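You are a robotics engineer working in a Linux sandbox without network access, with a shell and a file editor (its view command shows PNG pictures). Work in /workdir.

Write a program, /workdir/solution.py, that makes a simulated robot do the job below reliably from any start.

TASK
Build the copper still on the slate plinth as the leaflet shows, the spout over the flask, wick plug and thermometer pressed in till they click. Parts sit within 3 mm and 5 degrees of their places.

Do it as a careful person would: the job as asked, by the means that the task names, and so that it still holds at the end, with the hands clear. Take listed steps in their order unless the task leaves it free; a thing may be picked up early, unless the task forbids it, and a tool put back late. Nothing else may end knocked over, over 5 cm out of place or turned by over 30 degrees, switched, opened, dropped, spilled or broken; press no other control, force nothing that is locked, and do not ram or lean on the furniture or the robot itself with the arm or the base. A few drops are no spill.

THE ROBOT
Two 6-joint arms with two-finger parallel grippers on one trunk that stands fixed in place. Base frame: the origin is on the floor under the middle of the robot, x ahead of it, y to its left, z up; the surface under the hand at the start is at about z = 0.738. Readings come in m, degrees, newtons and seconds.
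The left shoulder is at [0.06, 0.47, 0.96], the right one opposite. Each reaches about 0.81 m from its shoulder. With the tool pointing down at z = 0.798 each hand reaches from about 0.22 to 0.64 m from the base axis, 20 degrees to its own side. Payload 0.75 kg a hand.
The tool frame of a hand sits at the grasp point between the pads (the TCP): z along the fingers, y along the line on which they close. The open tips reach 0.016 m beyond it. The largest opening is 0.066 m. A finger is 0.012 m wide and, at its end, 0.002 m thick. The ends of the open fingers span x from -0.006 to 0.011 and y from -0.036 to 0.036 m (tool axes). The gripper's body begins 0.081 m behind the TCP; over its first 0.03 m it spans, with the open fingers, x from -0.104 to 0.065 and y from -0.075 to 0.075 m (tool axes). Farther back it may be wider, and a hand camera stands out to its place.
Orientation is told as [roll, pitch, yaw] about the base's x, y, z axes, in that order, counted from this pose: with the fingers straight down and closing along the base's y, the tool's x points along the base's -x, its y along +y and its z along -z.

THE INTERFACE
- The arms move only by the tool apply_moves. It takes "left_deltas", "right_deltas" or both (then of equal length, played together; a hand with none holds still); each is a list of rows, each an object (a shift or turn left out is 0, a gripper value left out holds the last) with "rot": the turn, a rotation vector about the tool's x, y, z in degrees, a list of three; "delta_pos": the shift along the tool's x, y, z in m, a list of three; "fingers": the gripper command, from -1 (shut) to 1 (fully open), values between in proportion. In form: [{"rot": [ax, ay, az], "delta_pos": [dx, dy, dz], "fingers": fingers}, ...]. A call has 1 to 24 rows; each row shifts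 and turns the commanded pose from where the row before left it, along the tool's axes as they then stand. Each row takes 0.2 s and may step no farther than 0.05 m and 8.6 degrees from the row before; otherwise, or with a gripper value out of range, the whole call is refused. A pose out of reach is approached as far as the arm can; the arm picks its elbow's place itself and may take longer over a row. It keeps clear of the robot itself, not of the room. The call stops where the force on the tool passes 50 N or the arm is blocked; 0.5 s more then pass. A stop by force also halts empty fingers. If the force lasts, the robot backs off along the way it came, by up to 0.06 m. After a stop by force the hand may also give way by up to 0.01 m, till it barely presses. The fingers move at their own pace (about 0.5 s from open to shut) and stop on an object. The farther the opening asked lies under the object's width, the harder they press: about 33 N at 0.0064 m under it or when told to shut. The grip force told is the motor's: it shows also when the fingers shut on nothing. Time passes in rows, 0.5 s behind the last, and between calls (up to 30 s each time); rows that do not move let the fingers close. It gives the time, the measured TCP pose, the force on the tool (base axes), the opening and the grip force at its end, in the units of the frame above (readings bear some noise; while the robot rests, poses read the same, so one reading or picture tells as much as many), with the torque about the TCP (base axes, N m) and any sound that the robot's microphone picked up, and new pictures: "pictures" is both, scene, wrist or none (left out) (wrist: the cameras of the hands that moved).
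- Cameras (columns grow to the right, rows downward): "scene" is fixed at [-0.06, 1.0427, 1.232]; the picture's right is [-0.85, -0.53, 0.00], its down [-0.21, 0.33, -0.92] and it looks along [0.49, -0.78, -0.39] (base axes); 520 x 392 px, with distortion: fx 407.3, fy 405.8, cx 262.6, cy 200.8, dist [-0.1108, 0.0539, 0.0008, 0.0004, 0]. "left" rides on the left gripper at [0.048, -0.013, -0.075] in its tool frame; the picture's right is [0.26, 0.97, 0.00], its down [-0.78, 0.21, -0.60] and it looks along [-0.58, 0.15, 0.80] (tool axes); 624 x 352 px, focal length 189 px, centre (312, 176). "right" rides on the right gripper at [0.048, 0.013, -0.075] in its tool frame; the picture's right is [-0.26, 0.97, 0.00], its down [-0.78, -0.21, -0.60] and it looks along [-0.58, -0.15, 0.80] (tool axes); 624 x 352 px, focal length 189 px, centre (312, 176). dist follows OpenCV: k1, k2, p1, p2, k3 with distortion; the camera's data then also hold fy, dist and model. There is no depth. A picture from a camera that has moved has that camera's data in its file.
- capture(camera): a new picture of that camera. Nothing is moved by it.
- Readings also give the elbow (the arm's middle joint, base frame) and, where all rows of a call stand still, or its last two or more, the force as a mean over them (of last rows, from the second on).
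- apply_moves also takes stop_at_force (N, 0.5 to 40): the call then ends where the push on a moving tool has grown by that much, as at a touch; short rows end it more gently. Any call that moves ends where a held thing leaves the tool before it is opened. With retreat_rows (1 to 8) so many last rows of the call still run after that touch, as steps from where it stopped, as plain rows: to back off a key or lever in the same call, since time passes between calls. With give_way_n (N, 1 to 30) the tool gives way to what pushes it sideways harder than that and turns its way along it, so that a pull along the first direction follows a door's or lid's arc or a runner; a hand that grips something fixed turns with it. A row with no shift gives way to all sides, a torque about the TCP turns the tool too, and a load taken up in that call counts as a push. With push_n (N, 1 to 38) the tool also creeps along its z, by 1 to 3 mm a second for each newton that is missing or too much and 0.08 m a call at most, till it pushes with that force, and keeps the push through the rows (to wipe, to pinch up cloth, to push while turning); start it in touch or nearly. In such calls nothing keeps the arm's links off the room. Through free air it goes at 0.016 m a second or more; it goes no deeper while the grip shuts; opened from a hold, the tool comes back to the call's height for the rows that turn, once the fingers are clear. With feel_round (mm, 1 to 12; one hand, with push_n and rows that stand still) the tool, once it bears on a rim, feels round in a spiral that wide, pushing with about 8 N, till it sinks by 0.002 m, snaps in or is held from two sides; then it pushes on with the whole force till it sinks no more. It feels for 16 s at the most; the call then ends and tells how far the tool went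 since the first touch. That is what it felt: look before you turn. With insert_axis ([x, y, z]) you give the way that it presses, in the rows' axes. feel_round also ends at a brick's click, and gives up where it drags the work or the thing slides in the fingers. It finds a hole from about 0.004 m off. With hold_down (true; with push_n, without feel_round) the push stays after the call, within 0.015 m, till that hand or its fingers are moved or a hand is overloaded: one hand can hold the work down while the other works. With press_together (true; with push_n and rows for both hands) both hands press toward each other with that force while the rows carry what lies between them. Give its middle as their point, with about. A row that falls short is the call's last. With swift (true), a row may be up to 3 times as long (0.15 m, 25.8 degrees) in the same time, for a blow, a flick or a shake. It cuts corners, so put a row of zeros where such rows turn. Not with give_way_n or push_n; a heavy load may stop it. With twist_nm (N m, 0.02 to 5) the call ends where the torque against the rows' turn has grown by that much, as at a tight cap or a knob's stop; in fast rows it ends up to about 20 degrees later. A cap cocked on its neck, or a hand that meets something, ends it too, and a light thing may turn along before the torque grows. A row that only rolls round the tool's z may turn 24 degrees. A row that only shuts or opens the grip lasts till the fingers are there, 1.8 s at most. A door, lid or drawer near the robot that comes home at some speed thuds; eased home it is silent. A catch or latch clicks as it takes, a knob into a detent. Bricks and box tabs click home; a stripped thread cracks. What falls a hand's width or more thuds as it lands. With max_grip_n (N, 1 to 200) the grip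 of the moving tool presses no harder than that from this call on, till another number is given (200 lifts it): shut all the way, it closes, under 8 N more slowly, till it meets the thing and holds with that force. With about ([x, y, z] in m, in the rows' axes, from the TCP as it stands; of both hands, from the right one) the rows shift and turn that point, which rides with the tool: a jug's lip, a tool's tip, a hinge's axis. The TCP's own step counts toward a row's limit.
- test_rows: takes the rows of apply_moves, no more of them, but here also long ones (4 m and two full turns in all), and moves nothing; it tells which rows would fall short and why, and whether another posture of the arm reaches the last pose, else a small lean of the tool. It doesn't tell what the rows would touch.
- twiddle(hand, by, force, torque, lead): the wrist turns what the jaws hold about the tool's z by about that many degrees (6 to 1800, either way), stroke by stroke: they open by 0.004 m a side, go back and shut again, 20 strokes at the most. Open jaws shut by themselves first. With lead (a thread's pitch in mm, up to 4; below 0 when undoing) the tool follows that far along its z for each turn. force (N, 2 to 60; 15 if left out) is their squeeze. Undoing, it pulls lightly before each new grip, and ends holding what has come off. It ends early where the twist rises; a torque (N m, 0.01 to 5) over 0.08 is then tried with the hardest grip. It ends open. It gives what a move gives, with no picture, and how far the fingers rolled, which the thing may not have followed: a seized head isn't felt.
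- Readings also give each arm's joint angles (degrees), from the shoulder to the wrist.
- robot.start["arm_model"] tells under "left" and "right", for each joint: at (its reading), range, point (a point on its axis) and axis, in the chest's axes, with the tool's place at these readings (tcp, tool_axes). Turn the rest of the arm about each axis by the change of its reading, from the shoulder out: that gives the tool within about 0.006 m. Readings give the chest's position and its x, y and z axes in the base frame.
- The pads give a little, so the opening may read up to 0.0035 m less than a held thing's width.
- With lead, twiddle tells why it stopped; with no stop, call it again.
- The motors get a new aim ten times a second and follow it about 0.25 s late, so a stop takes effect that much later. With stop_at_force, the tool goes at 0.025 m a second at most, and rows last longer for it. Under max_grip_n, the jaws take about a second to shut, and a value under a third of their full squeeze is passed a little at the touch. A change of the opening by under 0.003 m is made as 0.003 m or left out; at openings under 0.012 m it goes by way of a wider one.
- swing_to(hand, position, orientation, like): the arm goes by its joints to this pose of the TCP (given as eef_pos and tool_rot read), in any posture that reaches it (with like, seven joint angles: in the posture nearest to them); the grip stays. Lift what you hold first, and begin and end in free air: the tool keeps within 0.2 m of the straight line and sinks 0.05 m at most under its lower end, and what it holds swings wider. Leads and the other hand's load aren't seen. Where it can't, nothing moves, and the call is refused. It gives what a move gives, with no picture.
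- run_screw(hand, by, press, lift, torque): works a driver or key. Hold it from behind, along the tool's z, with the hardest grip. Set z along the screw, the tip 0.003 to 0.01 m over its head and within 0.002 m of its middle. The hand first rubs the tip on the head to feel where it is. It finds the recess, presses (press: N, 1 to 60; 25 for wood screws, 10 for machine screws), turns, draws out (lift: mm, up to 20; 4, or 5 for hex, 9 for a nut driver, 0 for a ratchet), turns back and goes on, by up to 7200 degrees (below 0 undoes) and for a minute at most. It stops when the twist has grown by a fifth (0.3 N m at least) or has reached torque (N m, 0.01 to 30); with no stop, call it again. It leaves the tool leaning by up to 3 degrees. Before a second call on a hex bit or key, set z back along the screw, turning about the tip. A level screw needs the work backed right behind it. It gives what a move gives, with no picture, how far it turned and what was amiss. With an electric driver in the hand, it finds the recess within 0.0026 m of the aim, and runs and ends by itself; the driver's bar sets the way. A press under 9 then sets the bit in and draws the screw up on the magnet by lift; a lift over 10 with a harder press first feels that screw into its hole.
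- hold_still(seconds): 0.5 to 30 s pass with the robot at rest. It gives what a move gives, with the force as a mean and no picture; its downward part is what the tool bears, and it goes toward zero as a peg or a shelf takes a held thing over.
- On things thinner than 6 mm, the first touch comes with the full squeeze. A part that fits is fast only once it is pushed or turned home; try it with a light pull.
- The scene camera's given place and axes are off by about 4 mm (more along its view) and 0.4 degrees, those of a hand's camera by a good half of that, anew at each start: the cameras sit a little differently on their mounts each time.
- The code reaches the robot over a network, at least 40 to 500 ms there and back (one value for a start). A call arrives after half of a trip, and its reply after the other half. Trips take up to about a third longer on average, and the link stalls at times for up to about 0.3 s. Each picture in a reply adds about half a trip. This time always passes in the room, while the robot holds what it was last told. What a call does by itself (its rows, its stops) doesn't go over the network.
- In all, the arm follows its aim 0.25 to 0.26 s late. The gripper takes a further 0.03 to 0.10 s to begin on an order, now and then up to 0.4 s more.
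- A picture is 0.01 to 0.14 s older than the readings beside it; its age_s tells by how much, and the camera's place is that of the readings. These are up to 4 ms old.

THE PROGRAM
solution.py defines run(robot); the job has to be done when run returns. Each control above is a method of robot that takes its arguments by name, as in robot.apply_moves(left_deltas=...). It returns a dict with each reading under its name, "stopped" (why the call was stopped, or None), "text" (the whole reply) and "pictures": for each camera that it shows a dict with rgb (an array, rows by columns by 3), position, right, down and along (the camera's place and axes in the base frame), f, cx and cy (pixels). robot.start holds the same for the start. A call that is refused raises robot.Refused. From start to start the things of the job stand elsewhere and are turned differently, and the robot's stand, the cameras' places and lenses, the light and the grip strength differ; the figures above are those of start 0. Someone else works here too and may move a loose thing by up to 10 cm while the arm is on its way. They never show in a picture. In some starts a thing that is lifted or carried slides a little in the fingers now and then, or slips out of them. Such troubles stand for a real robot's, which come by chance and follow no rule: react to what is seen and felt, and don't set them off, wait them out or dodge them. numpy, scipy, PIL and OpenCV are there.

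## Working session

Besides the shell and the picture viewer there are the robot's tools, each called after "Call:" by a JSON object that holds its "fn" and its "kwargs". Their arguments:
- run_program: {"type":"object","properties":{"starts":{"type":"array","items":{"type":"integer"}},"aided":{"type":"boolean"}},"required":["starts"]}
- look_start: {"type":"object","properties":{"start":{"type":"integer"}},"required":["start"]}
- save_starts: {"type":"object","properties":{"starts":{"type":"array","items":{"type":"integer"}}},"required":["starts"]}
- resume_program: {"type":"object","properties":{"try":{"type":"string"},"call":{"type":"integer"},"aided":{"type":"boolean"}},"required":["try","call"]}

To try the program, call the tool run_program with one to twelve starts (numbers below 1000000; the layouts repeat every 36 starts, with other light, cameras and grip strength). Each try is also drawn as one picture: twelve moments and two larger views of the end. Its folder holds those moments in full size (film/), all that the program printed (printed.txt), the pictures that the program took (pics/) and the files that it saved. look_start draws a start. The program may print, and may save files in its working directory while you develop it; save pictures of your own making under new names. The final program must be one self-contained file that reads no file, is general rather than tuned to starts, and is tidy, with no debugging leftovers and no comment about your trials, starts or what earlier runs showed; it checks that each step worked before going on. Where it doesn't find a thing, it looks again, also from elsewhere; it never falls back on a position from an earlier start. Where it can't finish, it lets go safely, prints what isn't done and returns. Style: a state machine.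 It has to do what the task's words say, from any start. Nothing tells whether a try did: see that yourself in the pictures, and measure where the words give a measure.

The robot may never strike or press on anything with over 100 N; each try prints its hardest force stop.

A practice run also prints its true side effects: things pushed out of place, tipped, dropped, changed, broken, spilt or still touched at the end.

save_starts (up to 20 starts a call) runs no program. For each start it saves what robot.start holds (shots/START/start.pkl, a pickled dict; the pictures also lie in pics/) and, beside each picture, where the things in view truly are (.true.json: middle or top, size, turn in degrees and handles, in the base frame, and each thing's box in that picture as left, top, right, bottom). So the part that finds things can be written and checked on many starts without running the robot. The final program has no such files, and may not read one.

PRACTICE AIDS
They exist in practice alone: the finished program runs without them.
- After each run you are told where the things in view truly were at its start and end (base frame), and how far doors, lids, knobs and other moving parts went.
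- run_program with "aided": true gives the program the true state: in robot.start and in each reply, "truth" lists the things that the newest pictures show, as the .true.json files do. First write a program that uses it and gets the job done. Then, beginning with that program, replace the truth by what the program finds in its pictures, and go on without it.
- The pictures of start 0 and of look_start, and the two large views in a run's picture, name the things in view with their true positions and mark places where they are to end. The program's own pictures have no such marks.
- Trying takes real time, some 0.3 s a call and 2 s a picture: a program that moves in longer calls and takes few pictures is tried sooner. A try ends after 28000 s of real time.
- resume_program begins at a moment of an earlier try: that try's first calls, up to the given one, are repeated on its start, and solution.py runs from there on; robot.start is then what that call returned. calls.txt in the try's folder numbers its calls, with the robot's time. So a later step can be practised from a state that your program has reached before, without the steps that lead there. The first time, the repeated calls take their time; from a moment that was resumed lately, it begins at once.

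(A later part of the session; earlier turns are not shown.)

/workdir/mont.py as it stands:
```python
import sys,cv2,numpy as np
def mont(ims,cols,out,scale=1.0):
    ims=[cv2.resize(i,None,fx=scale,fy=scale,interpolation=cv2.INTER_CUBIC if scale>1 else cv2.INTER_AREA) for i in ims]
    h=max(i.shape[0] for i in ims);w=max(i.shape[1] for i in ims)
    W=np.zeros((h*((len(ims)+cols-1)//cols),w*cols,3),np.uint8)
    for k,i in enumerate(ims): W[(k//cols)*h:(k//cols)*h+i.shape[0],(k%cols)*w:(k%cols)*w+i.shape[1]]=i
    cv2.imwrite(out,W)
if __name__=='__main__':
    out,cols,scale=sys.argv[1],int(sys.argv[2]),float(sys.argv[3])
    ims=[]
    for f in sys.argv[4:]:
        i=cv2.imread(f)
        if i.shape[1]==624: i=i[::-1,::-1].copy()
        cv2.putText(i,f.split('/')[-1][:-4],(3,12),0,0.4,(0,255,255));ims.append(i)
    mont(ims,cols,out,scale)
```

View /workdir/v/m.png

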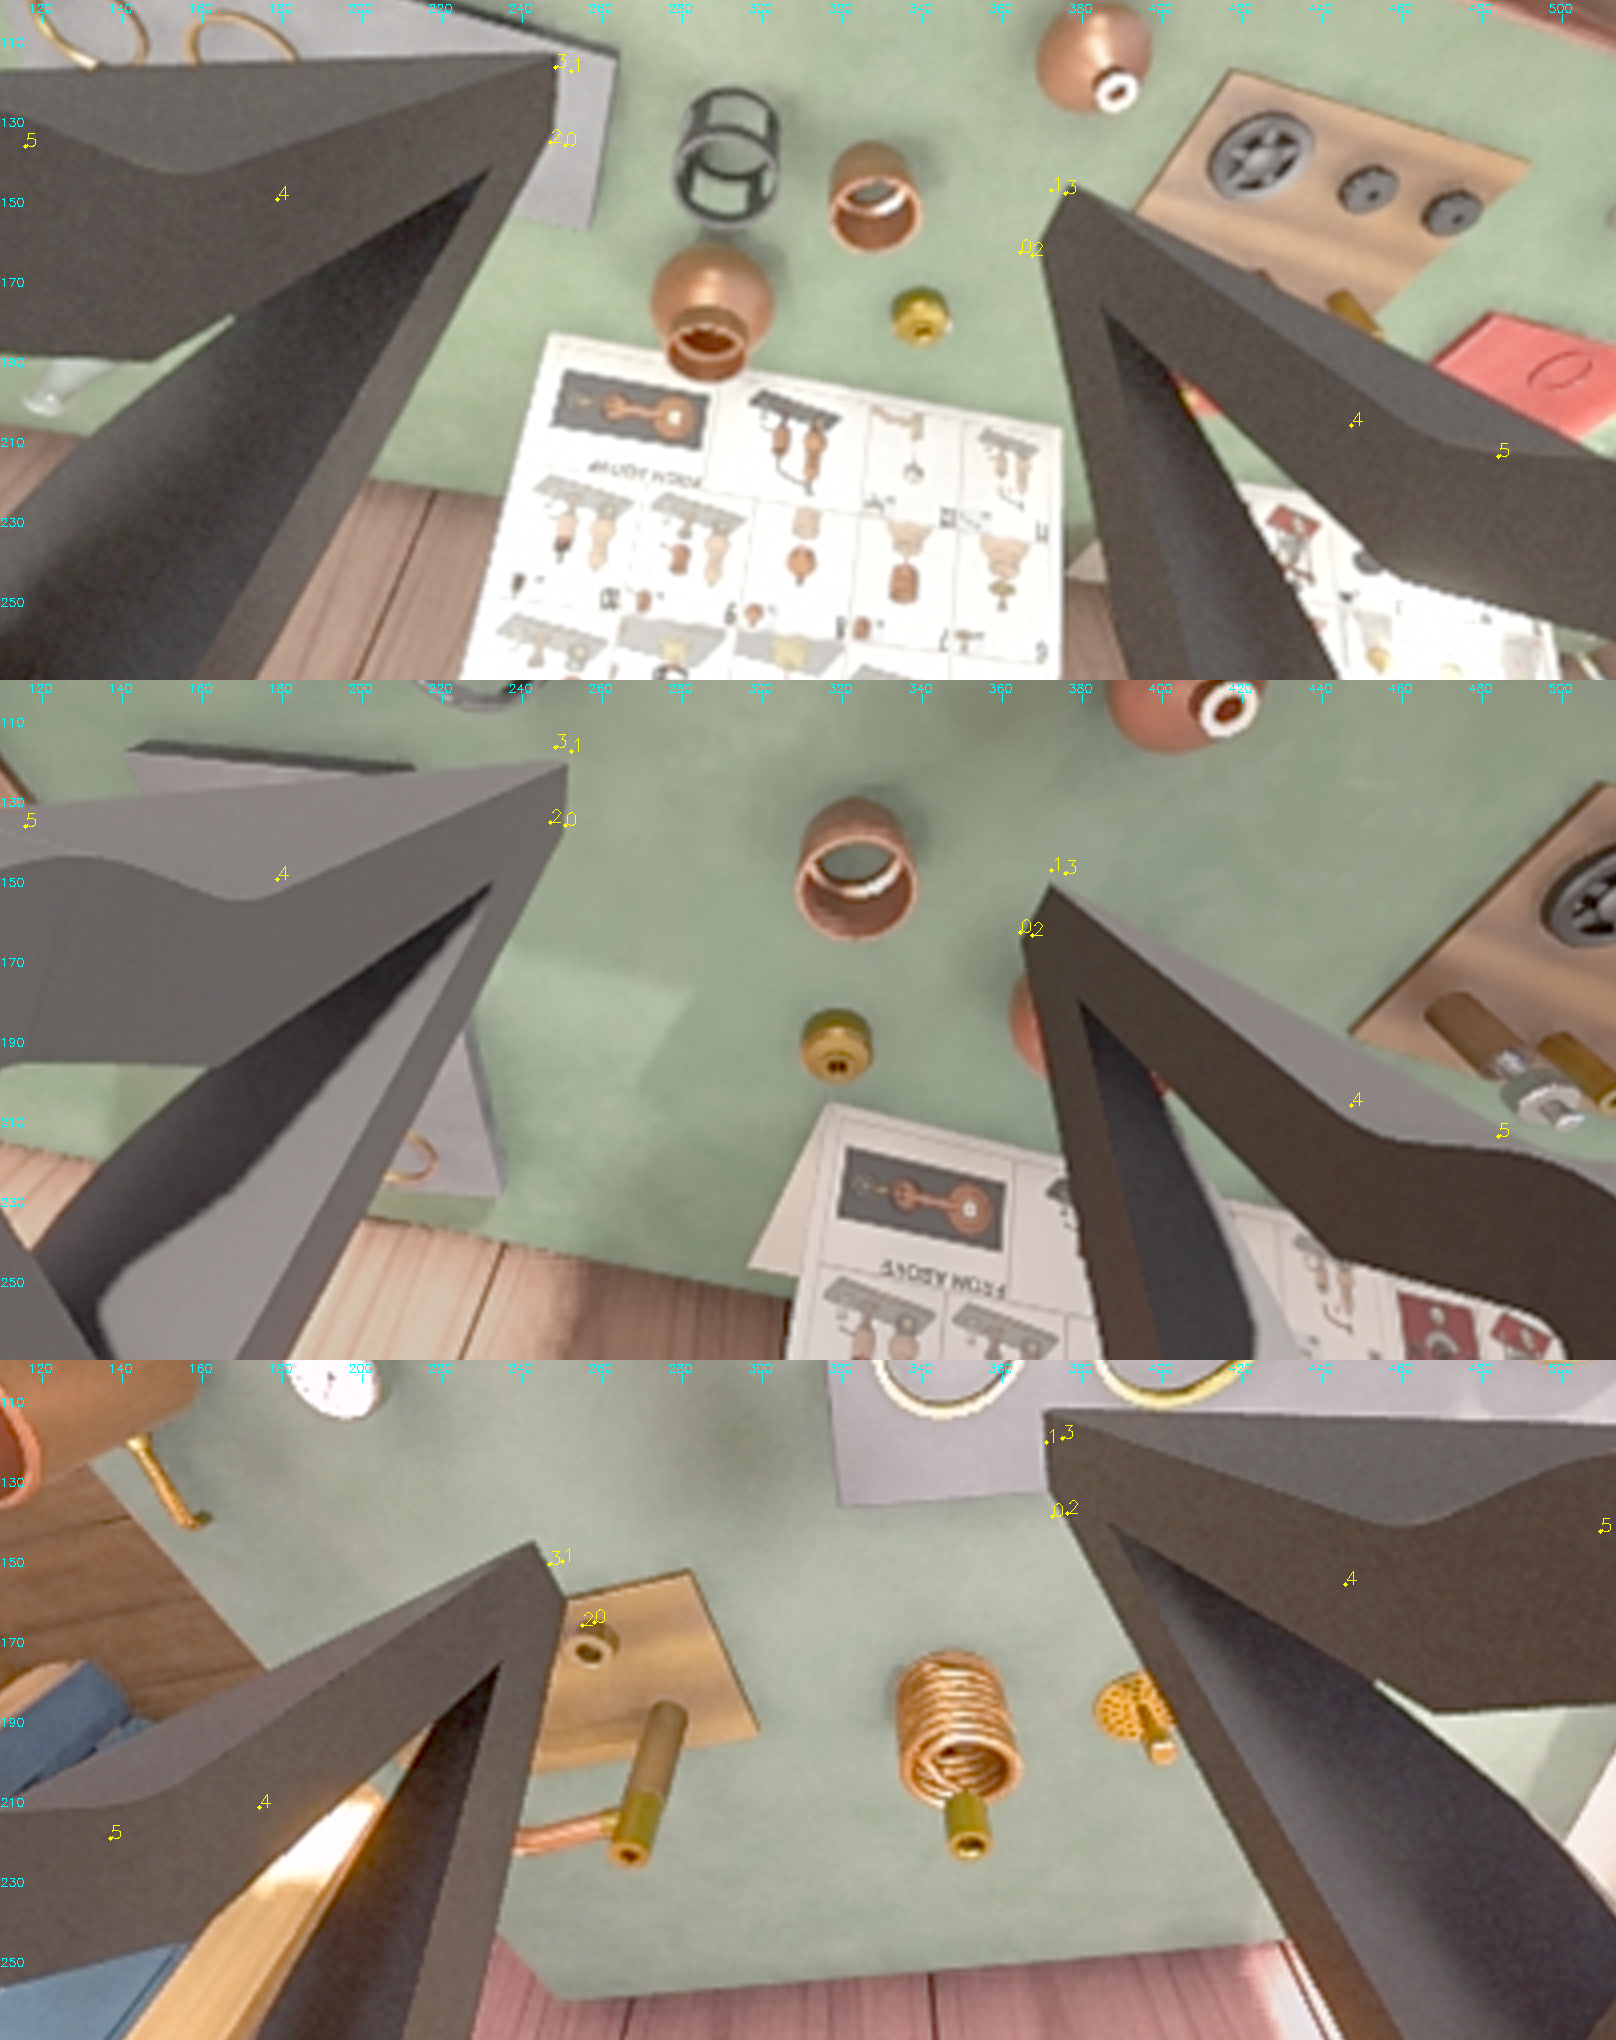

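```bash
cd /workdir && ls && wc -l src/*.py shp.py lab.py ba.py && cat src/a_geom.py src/b_solids.py
```

```text
ba.py
ba0.py
ba0_005_start4.pkl
ba0_007_start7.pkl
ba0_010_start30.pkl
ba1.py
ba1_cams.pkl
em.py
em2.py
exp
lab.py
lay.py
lst.py
mont.py
o1.txt
o2.txt
par.json
pics
plot_layouts.py
runs
shots
show.py
shp.py
solution.py
src
start0
t1.py
t2.py
t3.py
t4.py
t5.py
t6.py
t7.py
t8.py
t9.py
v
   84 src/a_geom.py
  169 src/b_solids.py
  159 src/d_view.py
   80 src/e_fit.py
  138 src/f_arm.py
   41 shp.py
   60 lab.py
   72 ba.py
  803 total
import math
from dataclasses import dataclass, field

import cv2
import numpy as np
from scipy.interpolate import CubicSpline
from scipy.spatial.transform import Rotation

MM = 1e-3
UP = np.array([0.0, 0.0, 1.0])


# ---------------------------------------------------------------- poses (4 x 4 matrices)

def unit(v):
    v = np.asarray(v, float)
    return v / np.maximum(np.linalg.norm(v, axis=-1, keepdims=True), 1e-12)


def wrap(degrees):
    return (degrees + 180.0) % 360.0 - 180.0


def pose(position=(0, 0, 0), rotation=None):
    T = np.eye(4)
    T[:3, 3] = position
    if rotation is not None:
        T[:3, :3] = rotation
    return T


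def rot(axis, degrees):
    """Turn about the x, y or z axis (0, 1, 2); degrees may be an array."""
    a = np.radians(degrees)
    i, j = (axis + 1) % 3, (axis + 2) % 3
    R = np.zeros(np.shape(a) + (3, 3))
    R[..., axis, axis] = 1.0
    R[..., i, i] = R[..., j, j] = np.cos(a)
    R[..., j, i] = np.sin(a)
    R[..., i, j] = -np.sin(a)
    return R


def turn(rotvec):
    return cv2.Rodrigues(np.asarray(rotvec, float))[0]


def rotvec(R):
    return Rotation.from_matrix(R[:3, :3]).as_rotvec()


def turn_between(a, b):
    """The least turn that takes direction a to direction b."""
    axis = np.cross(a, b)
    angle = math.atan2(np.linalg.norm(axis), np.dot(a, b))
    if np.linalg.norm(axis) < 1e-9:
        axis = np.cross(a, [0.6, 0.8, 0.0])
    return turn(unit(axis) * angle)


def angle_between(a, b):
    return math.degrees(math.atan2(np.linalg.norm(np.cross(a, b)), np.dot(a, b)))


def heading(v):
    return math.degrees(math.atan2(v[1], v[0]))


def inv(T):
    return pose(-T[:3, :3].T @ T[:3, 3], T[:3, :3].T)


def apply(T, points):
    return np.asarray(points) @ T[:3, :3].T + T[:3, 3]


def shifted(T, offset):
    return pose(T[:3, 3] + offset, T[:3, :3])


def nudged(T, step, pivot):
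    """T shifted by step[:3] and turned by the rotation vector step[3:] about pivot."""
    R = turn(step[3:])
    return pose(pivot + step[:3] + R @ (T[:3, 3] - pivot), R @ T[:3, :3])


# ---------------------------------------------------------------- solids

def curve(*points, pieces=4):
    """A smooth run of profile points through the given ones."""
    points = np.array(points, float)
    s = np.r_[0, np.cumsum(np.linalg.norm(np.diff(points, axis=0), axis=1))]
    return CubicSpline(s, points)(np.linspace(0, s[-1], pieces * (len(points) - 1) + 1)).tolist()


class Lathe:
    """A solid of revolution. The profile (radius, height in mm) runs up its outside."""

    def __init__(self, stuff, profile, frame=None, rims=True, limbs=True):
        self.stuff, self.frame = stuff, np.eye(4) if frame is None else frame
        p = np.array(profile, float) * MM
        self.start, self.run = p[:-1], np.diff(p, axis=0)
        normal = unit(self.run[:, ::-1] * [1, -1])
        closed = np.allclose(p[0], p[-1])
        before = np.vstack([normal[-1 if closed else 0], normal])
        after = np.vstack([normal, normal[0 if closed else -1]])
        sharp = (before * after).sum(1) < math.cos(math.radians(28))
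        mean = unit(before + after)
        points, normals = [], []
        for i, run in enumerate(self.run):
            count = max(1, int(np.linalg.norm(run) / (0.7 * MM)))
            s = (np.arange(count)[:, None] + 0.5) / count
            a, b = (normal[i] if sharp[k] else mean[k] for k in (i, i + 1))
            if np.linalg.norm(run) > 6 * MM:
                a = b = normal[i]
            points.append(p[i] + s * run)
            normals.append(unit(a + s * (b - a)))
        self.skin, self.skin_normal = np.vstack(points), np.vstack(normals)
        self.limbs = limbs
        creases = [np.zeros((0, 9))]
        for i in np.flatnonzero(sharp[:len(p) - closed]) if rims else ():
            a = np.linspace(0, 2 * np.pi, max(24, int(p[i, 0] * 4.5 / MM)), endpoint=False)
            c, s, o = np.cos(a), np.sin(a), np.ones_like(a)
            creases.append(np.c_[p[i, 0] * c, p[i, 0] * s, p[i, 1] * o, -s, c, 0 * o,
                                 mean[i, 0] * c, mean[i, 0] * s, mean[i, 1] * o])
        self.creases = np.vstack(creases)

    def limb(self, eye):
        """Points where the smooth surface turns away from the eye, with their normals."""
        (r, z), (nr, nz) = self.skin.T, self.skin_normal.T
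        with np.errstate(all="ignore"):
            c = (r - nz * (eye[2] - z) / nr) / math.hypot(eye[0], eye[1])
        k = np.flatnonzero((np.abs(c) < 1) & (nr > 0) & self.limbs)
        a = math.atan2(eye[1], eye[0]) + np.r_[np.arccos(c[k]), -np.arccos(c[k])]
        k = np.r_[k, k]
        return (np.c_[r[k] * np.cos(a), r[k] * np.sin(a), z[k]],
                np.c_[nr[k] * np.cos(a), nr[k] * np.sin(a), nz[k]])

    def hit(self, eye, rays):
        """How far along each ray the solid is met (inf where it is missed)."""
        dz = np.where(np.abs(rays[:, 2:]) < 1e-5, 1e-5, rays[:, 2:])
        t0, t1 = (self.start[:, 1] - eye[2]) / dz, self.run[:, 1] / dz
        dd, od = (rays[:, :2] ** 2).sum(1, keepdims=True), rays[:, :2] @ eye[:2, None]
        r0, dr = self.start[:, 0], self.run[:, 0]
        a = dd * t1 * t1 - dr * dr
        b = t1 * (dd * t0 + od) - r0 * dr
        c = t0 * (dd * t0 + 2 * od) + eye[:2] @ eye[:2] - r0 * r0
        best = np.full(len(rays), np.inf)
        with np.errstate(all="ignore"):
            root = np.sqrt(b * b - a * c)
            for s in ((-b - root) / a, (-b + root) / a):
                t = t0 + s * t1
                best = np.minimum(best, np.where((s >= 0) & (s <= 1) & (t > 0), t, np.inf).min(1))
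        return best

    def cloud(self, spacing):
        """Points spread over the surface, with their normals."""
        out = []
        stride = max(1, int(spacing / (0.7 * MM)))
        for (r, z), (nr, nz) in zip(self.skin[::stride], self.skin_normal[::stride]):
            a = np.linspace(0, 2 * np.pi, max(4, int(2 * np.pi * r / spacing)), endpoint=False) + z * 500
            out.append(np.c_[r * np.cos(a), r * np.sin(a), z + 0 * a, nr * np.cos(a), nr * np.sin(a), nz + 0 * a])
        return np.vstack(out)


class Block:
    """A box between two corners (mm)."""

    def __init__(self, stuff, low, high, frame=None, edges=(0, 1, 2)):
        self.stuff, self.frame = stuff, np.eye(4) if frame is None else frame
        self.low, self.high = np.array(low, float) * MM, np.array(high, float) * MM
        creases = [np.zeros((0, 9))]
        for k in edges:
            i, j = (k + 1) % 3, (k + 2) % 3
            count = max(2, int((self.high[k] - self.low[k]) / (1.5 * MM)))
            for si in (-1, 1):
                for sj in (-1, 1):
                    e = np.zeros((count, 9))
                    e[:, k] = np.linspace(self.low[k], self.high[k], count + 2)[1:-1]
                    e[:, i] = (self.high if si > 0 else self.low)[i]
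                    e[:, j] = (self.high if sj > 0 else self.low)[j]
                    e[:, 3 + k], e[:, 6 + i], e[:, 6 + j] = 1, si * 0.707, sj * 0.707
                    creases.append(e)
        self.creases = np.vstack(creases)

    def limb(self, eye):
        return np.zeros((0, 3)), np.zeros((0, 3))

    def hit(self, eye, rays):
        with np.errstate(all="ignore"):
            a, b = (self.low - eye) / rays, (self.high - eye) / rays
        near, far = np.minimum(a, b).max(1), np.maximum(a, b).min(1)
        return np.where((near <= far) & (near > 0), near, np.inf)

    def cloud(self, spacing):
        out = []
        for k in range(3):
            for side, sign in ((self.low, -1), (self.high, 1)):
                axes = [np.linspace(a, b, max(1, int((b - a) / spacing)) + 2)[1:-1]
                        for a, b in zip(self.low, self.high)]
                axes[k] = side[k:k + 1]
                p = np.stack(np.meshgrid(*axes), -1).reshape(-1, 3)
                out.append(np.c_[p, np.tile(sign * np.eye(3)[k], (len(p), 1))])
        return np.vstack(out)


def rod(stuff, radius, a, b, rims=False):
    """A cylinder between two points (mm)."""
    a, b = np.array(a, float), np.array(b, float)
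    length = np.linalg.norm(b - a)
    return Lathe(stuff, [(0, 0), (radius, 0), (radius, length), (0, length)],
                 pose(a * MM, turn_between(UP, b - a)), rims)


class Shape:
    """A rigid thing made of several solids, with its foot at z = 0."""

    def __init__(self, *solids):
        self.solids = solids
        clouds = [s.cloud(3 * MM) for s in solids]
        self.points = np.vstack([apply(s.frame, c[:, :3]) for s, c in zip(solids, clouds)])
        self.normals = np.vstack([c[:, 3:] @ s.frame[:3, :3].T for s, c in zip(solids, clouds)])
        self.stuff = np.concatenate([np.full(len(c), s.stuff) for s, c in zip(solids, clouds)])
        self.low, self.high = self.points.min(0), self.points.max(0)
        self.middle = (self.low + self.high) / 2
        self.radius = np.linalg.norm(self.points - self.middle, axis=1).max() + 3 * MM
        self.back = [inv(s.frame) for s in solids]
        self.creases = np.vstack([np.hstack([apply(s.frame, s.creases[:, :3]),
                                             s.creases[:, 3:6] @ s.frame[:3, :3].T,
                                             s.creases[:, 6:] @ s.frame[:3, :3].T]) for s in solids])

    def outline(self, eye):
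        """Edge points, normals of the planes through eye and edge, and outward directions."""
        p, tangent, out = self.creases[:, :3], self.creases[:, 3:6], self.creases[:, 6:]
        across = unit(np.cross(tangent, p - eye))
        across *= np.where((across * out).sum(1, keepdims=True) < 0, -1, 1)
        rows = [np.hstack([p, across, out])]
        for solid, back in zip(self.solids, self.back):
            p, n = solid.limb(apply(back, eye))
            n = n @ back[:3, :3]
            rows.append(np.hstack([apply(solid.frame, p), n, n]))
        rows = np.vstack(rows)
        return rows[:, :3], rows[:, 3:6], rows[:, 6:]

    def hit(self, eye, rays):
        """How far along each unit ray the thing is met (inf where it is missed)."""
        to = self.middle - eye
        near = np.flatnonzero(to @ to - (rays @ to) ** 2 < self.radius ** 2)
        depth = np.full(len(rays), np.inf)
        if len(near):
            depth[near] = np.min([s.hit(apply(back, eye), rays[near] @ back[:3, :3].T)
                                  for s, back in zip(self.solids, self.back)], axis=0)
        return depth
```

```bash
cd /workdir && cat src/d_view.py src/e_fit.py
```

```text
# ---------------------------------------------------------------- pictures

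FINGER_BLADE = np.array([(-3, 0, 18.5), (7.5, 0, 18.5), (-3, 2, 18.5), (7.5, 2, 18.5), (17.3, 5.3, -34.5),
                         (17.3, 19, -34.5), (-24, 6.6, -53), (-24, 25, -53), (18, 6.6, -56), (18, 25, -56)]) * MM
FINGER_ROOT = np.array([(x, y, z) for y in (6, 25) for x, z in
                        ((18, -36), (25.8, -44), (25.5, -53), (18.3, -75), (-18.3, -75), (-18.3, -56))]) * MM


def finger_points(points, opening):
    """Points of one finger, put on both fingers in the tool frame."""
    return [(points + [0, opening / 2, 0]) * [1, side, 1] for side in (1, -1)]


def sample(image, u, v):
    return cv2.remap(image, u.astype(np.float32), v.astype(np.float32), cv2.INTER_LINEAR,
                     borderMode=cv2.BORDER_REPLICATE)


class View:
    """A hand camera's picture, with the camera's pose and the maps that models are matched with."""

    def __init__(self, picture, camera, mount, opening):
        self.rgb, self.camera = picture["rgb"], camera
        self.f, self.centre = picture["f"], np.array([picture["cx"], picture["cy"]]) - 0.5
        self.size = np.array(self.rgb.shape[1::-1])
        blind = np.zeros(self.rgb.shape[:2], np.uint8)
        for piece in (FINGER_BLADE, FINGER_ROOT):
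            for points in finger_points(piece, opening):
                uv = self.pixels(apply(inv(mount), points))
                cv2.fillConvexPoly(blind, cv2.convexHull(np.round(uv).astype(np.int32)), 1)
        self.fingers = blind > 0
        self.clear = cv2.distanceTransform(1 - blind, cv2.DIST_L2, 3)
        smooth = cv2.GaussianBlur(self.rgb.astype(np.float32), (0, 0), 0.7)
        self.smooth = smooth
        grey = smooth.mean(2)
        level = cv2.GaussianBlur(grey, (0, 0), 2.0) + 14.0
        r, g, b = cv2.split(smooth)
        soft = cv2.GaussianBlur(smooth, (0, 0), 1.5) + 14.0
        slopes = []
        for dx, dy in ((1, 0), (0, 1)):
            d = cv2.Sobel(smooth, cv2.CV_32F, dx, dy, scale=1 / 8)
            rel = d / soft
            slopes.append(cv2.merge([0.7 * d.mean(2) / level, 1.3 * (rel[..., 0] - rel[..., 1]),
                                     0.7 * (rel[..., 2] - rel[..., 1])]))
        self.gx, self.gy = slopes
        xx, yy, xy = (self.gx ** 2).sum(2), (self.gy ** 2).sum(2), (self.gx * self.gy).sum(2)
        power = xx + yy
        self.grain = max(0.006, 1.6 * math.sqrt(np.percentile(power[self.clear > 4], 40)))
        scale = 1.6 * cv2.GaussianBlur(power, (0, 0), 1.6) + (2 * self.grain) ** 2
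        self.ridges = cv2.merge([(xx - yy) / scale, 2 * xy / scale]) * (self.clear > 3)[..., None]
        self._blurred = {}

    def pixels(self, points):
        """Picture coordinates of points given in the camera's frame."""
        return points[..., :2] / np.maximum(points[..., 2:], 0.004) * self.f + self.centre

    def rays(self, uv):
        """Unit rays through pixels, in the base frame."""
        return unit(np.c_[(uv - self.centre) / self.f, np.ones(len(uv))]) @ self.camera[:3, :3].T

    def look_up(self, image, uv, outside=0):
        """Nearest-pixel values of a map at picture coordinates."""
        ij = np.round(uv).astype(np.int32)
        inside = ((ij >= 0) & (ij < self.size)).all(-1)
        values = image[ij[..., 1] * inside, ij[..., 0] * inside]
        values[~inside] = outside
        return values

    def blurred(self, sigma):
        if sigma not in self._blurred:
            self._blurred[sigma] = cv2.GaussianBlur(self.ridges, (0, 0), sigma) * math.hypot(1, sigma / 1.2)
        return self._blurred[sigma]


@dataclass
class Body:
    """A thing with a pose in the base frame."""
    name: str
    shape: Shape
    T: np.ndarray

    def at(self, T):
        return Body(self.name, self.shape, T)

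    @property
    def middle(self):
        return apply(self.T, self.shape.middle)

    def hit(self, eye, rays):
        return self.shape.hit(apply(inv(self.T), eye), rays @ self.T[:3, :3])


def hidden(eye, points, bodies):
    """Which points lie behind any of the bodies."""
    reach = np.linalg.norm(points - eye, axis=1)
    rays = (points - eye) / reach[:, None]
    out = np.zeros(len(points), bool)
    for body in bodies:
        out |= body.hit(eye, rays) < reach
    return out


class Edges:
    """The edges of a body that a view should show."""

    def __init__(self, view, body, others=(), cell=2.5, margin=4):
        eye, back = view.camera[:3, 3], inv(view.camera)
        points, across, out = body.shape.outline(apply(inv(body.T), eye))
        points, across, out = apply(body.T, points), across @ body.T[:3, :3].T, out @ body.T[:3, :3].T
        local = apply(back, points)
        uv = view.pixels(local)
        inside = (local[:, 2] > 0.015) & ((uv > 2) & (uv < view.size - 3)).all(1)
        k = np.flatnonzero(inside & (view.look_up(view.clear, uv) > margin))
        flat = (across @ view.camera[:3, :3])[:, :2]
        key = np.c_[uv[k] // cell, (local[k, 2] // 0.01), flat[k, 0] > 0] @ [1, 1e3, 1e6, 1e9]
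        k = k[np.unique(key, return_index=True)[1]]
        k = k[~hidden(eye, points[k] + 0.35 * MM * out[k], [body, *others])]
        self.points, self.across, self.uv, self.normal = points[k], across[k], uv[k], unit(flat[k])
        self.gain = view.f / (local[k, 2] * np.maximum(np.linalg.norm(flat[k], axis=1), 0.1))

    def __len__(self):
        return len(self.points)

    def doubled(self):
        n = self.normal
        return np.c_[n[:, 0] ** 2 - n[:, 1] ** 2, 2 * n[:, 0] * n[:, 1]]

    def strength(self, view, reach):
        """The picture's edge strength along each normal, in half pixels out to reach."""
        steps = np.arange(-reach, reach + 0.1, 0.5)
        n = self.normal
        u, v = (self.uv[:, k:k + 1] + n[:, k:k + 1] * steps for k in (0, 1))
        nx, ny = n[:, :1, None], n[:, 1:, None]
        gx = sum(sample(view.gx, u - s * n[:, 1:], v + s * n[:, :1]) for s in (-1, 0, 1)) / 3
        gy = sum(sample(view.gy, u - s * n[:, 1:], v + s * n[:, :1]) for s in (-1, 0, 1)) / 3
        along, aside = ((gx * nx + gy * ny) ** 2).sum(2), ((gy * nx - gx * ny) ** 2).sum(2)
        return steps, np.sqrt(np.maximum(along - 2 * aside, 0)) * (sample(view.clear, u, v) > 2.5)

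    def peaks(self, view, reach):
        """Offsets and weights of the strength's peaks along each normal."""
        steps, e = self.strength(view, reach)
        a, b, c = e[:, :-2], e[:, 1:-1], e[:, 2:]
        peak = (b > a) & (b >= c)
        offset = steps[1:-1] + 0.25 * (c - a) / np.maximum(2 * b - a - c, 1e-9) * peak
        weight = peak * b * b / (b * b + (2 * view.grain) ** 2) * (b / (e.max(1, keepdims=True) + 1e-9)) ** 0.5
        best = np.argsort(-weight, axis=1)[:, :4]
        return np.take_along_axis(offset, best, 1), np.take_along_axis(weight, best, 1)

    def support(self, view):
        """How well each edge point is borne out by the picture, 0 to 1."""
        if not len(self):
            return np.zeros(0)
        offset, weight = self.peaks(view, 3)
        return (weight * np.exp(-0.5 * (offset / 0.8) ** 2)).max(1)

    def jacobian(self, pivot):
        return self.gain[:, None] * np.c_[self.across, np.cross(self.points - pivot, self.across)]


# ---------------------------------------------------------------- fitting models to pictures

def information(shift, lean, spin=None, axis=UP, height=None):
    """Inverse covariance of a pose: shift (m) across and height along the axis, lean and spin (degrees)."""
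    along = np.outer(axis, axis)
    across = np.eye(3) - along
    W = np.zeros((6, 6))
    W[:3, :3] = across / shift ** 2 + along / (height or shift) ** 2
    W[3:, 3:] = across / math.radians(lean) ** 2 + along / math.radians(spin or lean) ** 2
    return W


class Group:
    """Bodies that move as one in a fit, held to where they started by a prior."""

    def __init__(self, bodies, prior, pivot=None):
        self.start, self.prior = list(bodies), prior
        self.pivot = self.start[0].middle if pivot is None else pivot
        self.step = np.zeros(6)

    @property
    def bodies(self):
        return [b.at(nudged(b.T, self.step, self.pivot)) for b in self.start]


def fit(view, groups, others=(), reaches=(6, 4, 3, 2.5), common=None):
    """Moves the groups till their edges lie on the picture's; gives the steps' covariance.

    common is a Group whose step is shared by all groups (an error of the camera's pose)."""
    movers = groups + ([common] if common else [])
    count = len(movers)
    H = np.eye(6 * count)
    for reach in reaches:
        placed = [(i, b.at(nudged(b.T, common.step, common.pivot)) if common else b)
                  for i, g in enumerate(groups) for b in g.bodies]
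        rows, offsets, weights = [], [], []
        for i, body in placed:
            edges = Edges(view, body, [b for _, b in placed if b is not body] + list(others))
            if len(edges):
                J = np.zeros((len(edges), 6 * count))
                J[:, 6 * i:6 * i + 6] = edges.jacobian(groups[i].pivot + groups[i].step[:3])
                if common:
                    J[:, -6:] = edges.jacobian(common.pivot + common.step[:3])
                offset, weight = edges.peaks(view, reach)
                rows.append(J), offsets.append(offset), weights.append(weight)
        P = np.zeros((6 * count, 6 * count))
        for i, g in enumerate(movers):
            P[6 * i:6 * i + 6, 6 * i:6 * i + 6] = g.prior
        if not rows:
            return np.linalg.inv(P)
        J, offsets, weights = np.vstack(rows), np.vstack(offsets), np.vstack(weights)
        x0, dx = np.concatenate([g.step for g in movers]), np.zeros(6 * count)
        for sigma in np.geomspace(0.55 * reach, 0.22 * reach, 6):
            miss = offsets - (J @ dx)[:, None]
            w = weights * np.exp(-0.5 * (miss / sigma) ** 2)
            w /= w.sum(1, keepdims=True) + 0.15
            w /= 3.0 * max(sigma, 0.7) ** 2
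            H = J.T @ (J * w.sum(1)[:, None]) + P
            dx = np.linalg.solve(H, J.T @ (w * offsets).sum(1) - P @ x0)
        for i, g in enumerate(movers):
            d = dx[6 * i:6 * i + 6]
            g.step = np.r_[g.step[:3] + d[:3], cv2.Rodrigues(turn(d[3:]) @ turn(g.step[3:]))[0].ravel()]
    return np.linalg.inv(H)


def scan(view, edge_sets, steps, pivot, sigma):
    """Scores many small rigid steps (rows of six) by the edge ridges under the moved edge points."""
    points = np.vstack([e.points for e in edge_sets])
    doubled = np.vstack([e.doubled() for e in edge_sets]).astype(np.float32)
    stride = 1 + len(points) // 350
    points, doubled = points[::stride], doubled[::stride]
    back = inv(view.camera)
    R = back[:3, :3] @ Rotation.from_rotvec(steps[:, 3:]).as_matrix()
    local = (points - pivot) @ R.transpose(0, 2, 1) + apply(back, pivot + steps[:, :3])[:, None]
    uv = view.pixels(local.astype(np.float32))
    ridges = sample(view.blurred(sigma), uv[..., 0], uv[..., 1])
    inside = ((uv > 0) & (uv < view.size - 1)).all(-1)
    return ((ridges * doubled).sum(2) * inside).mean(1)
```

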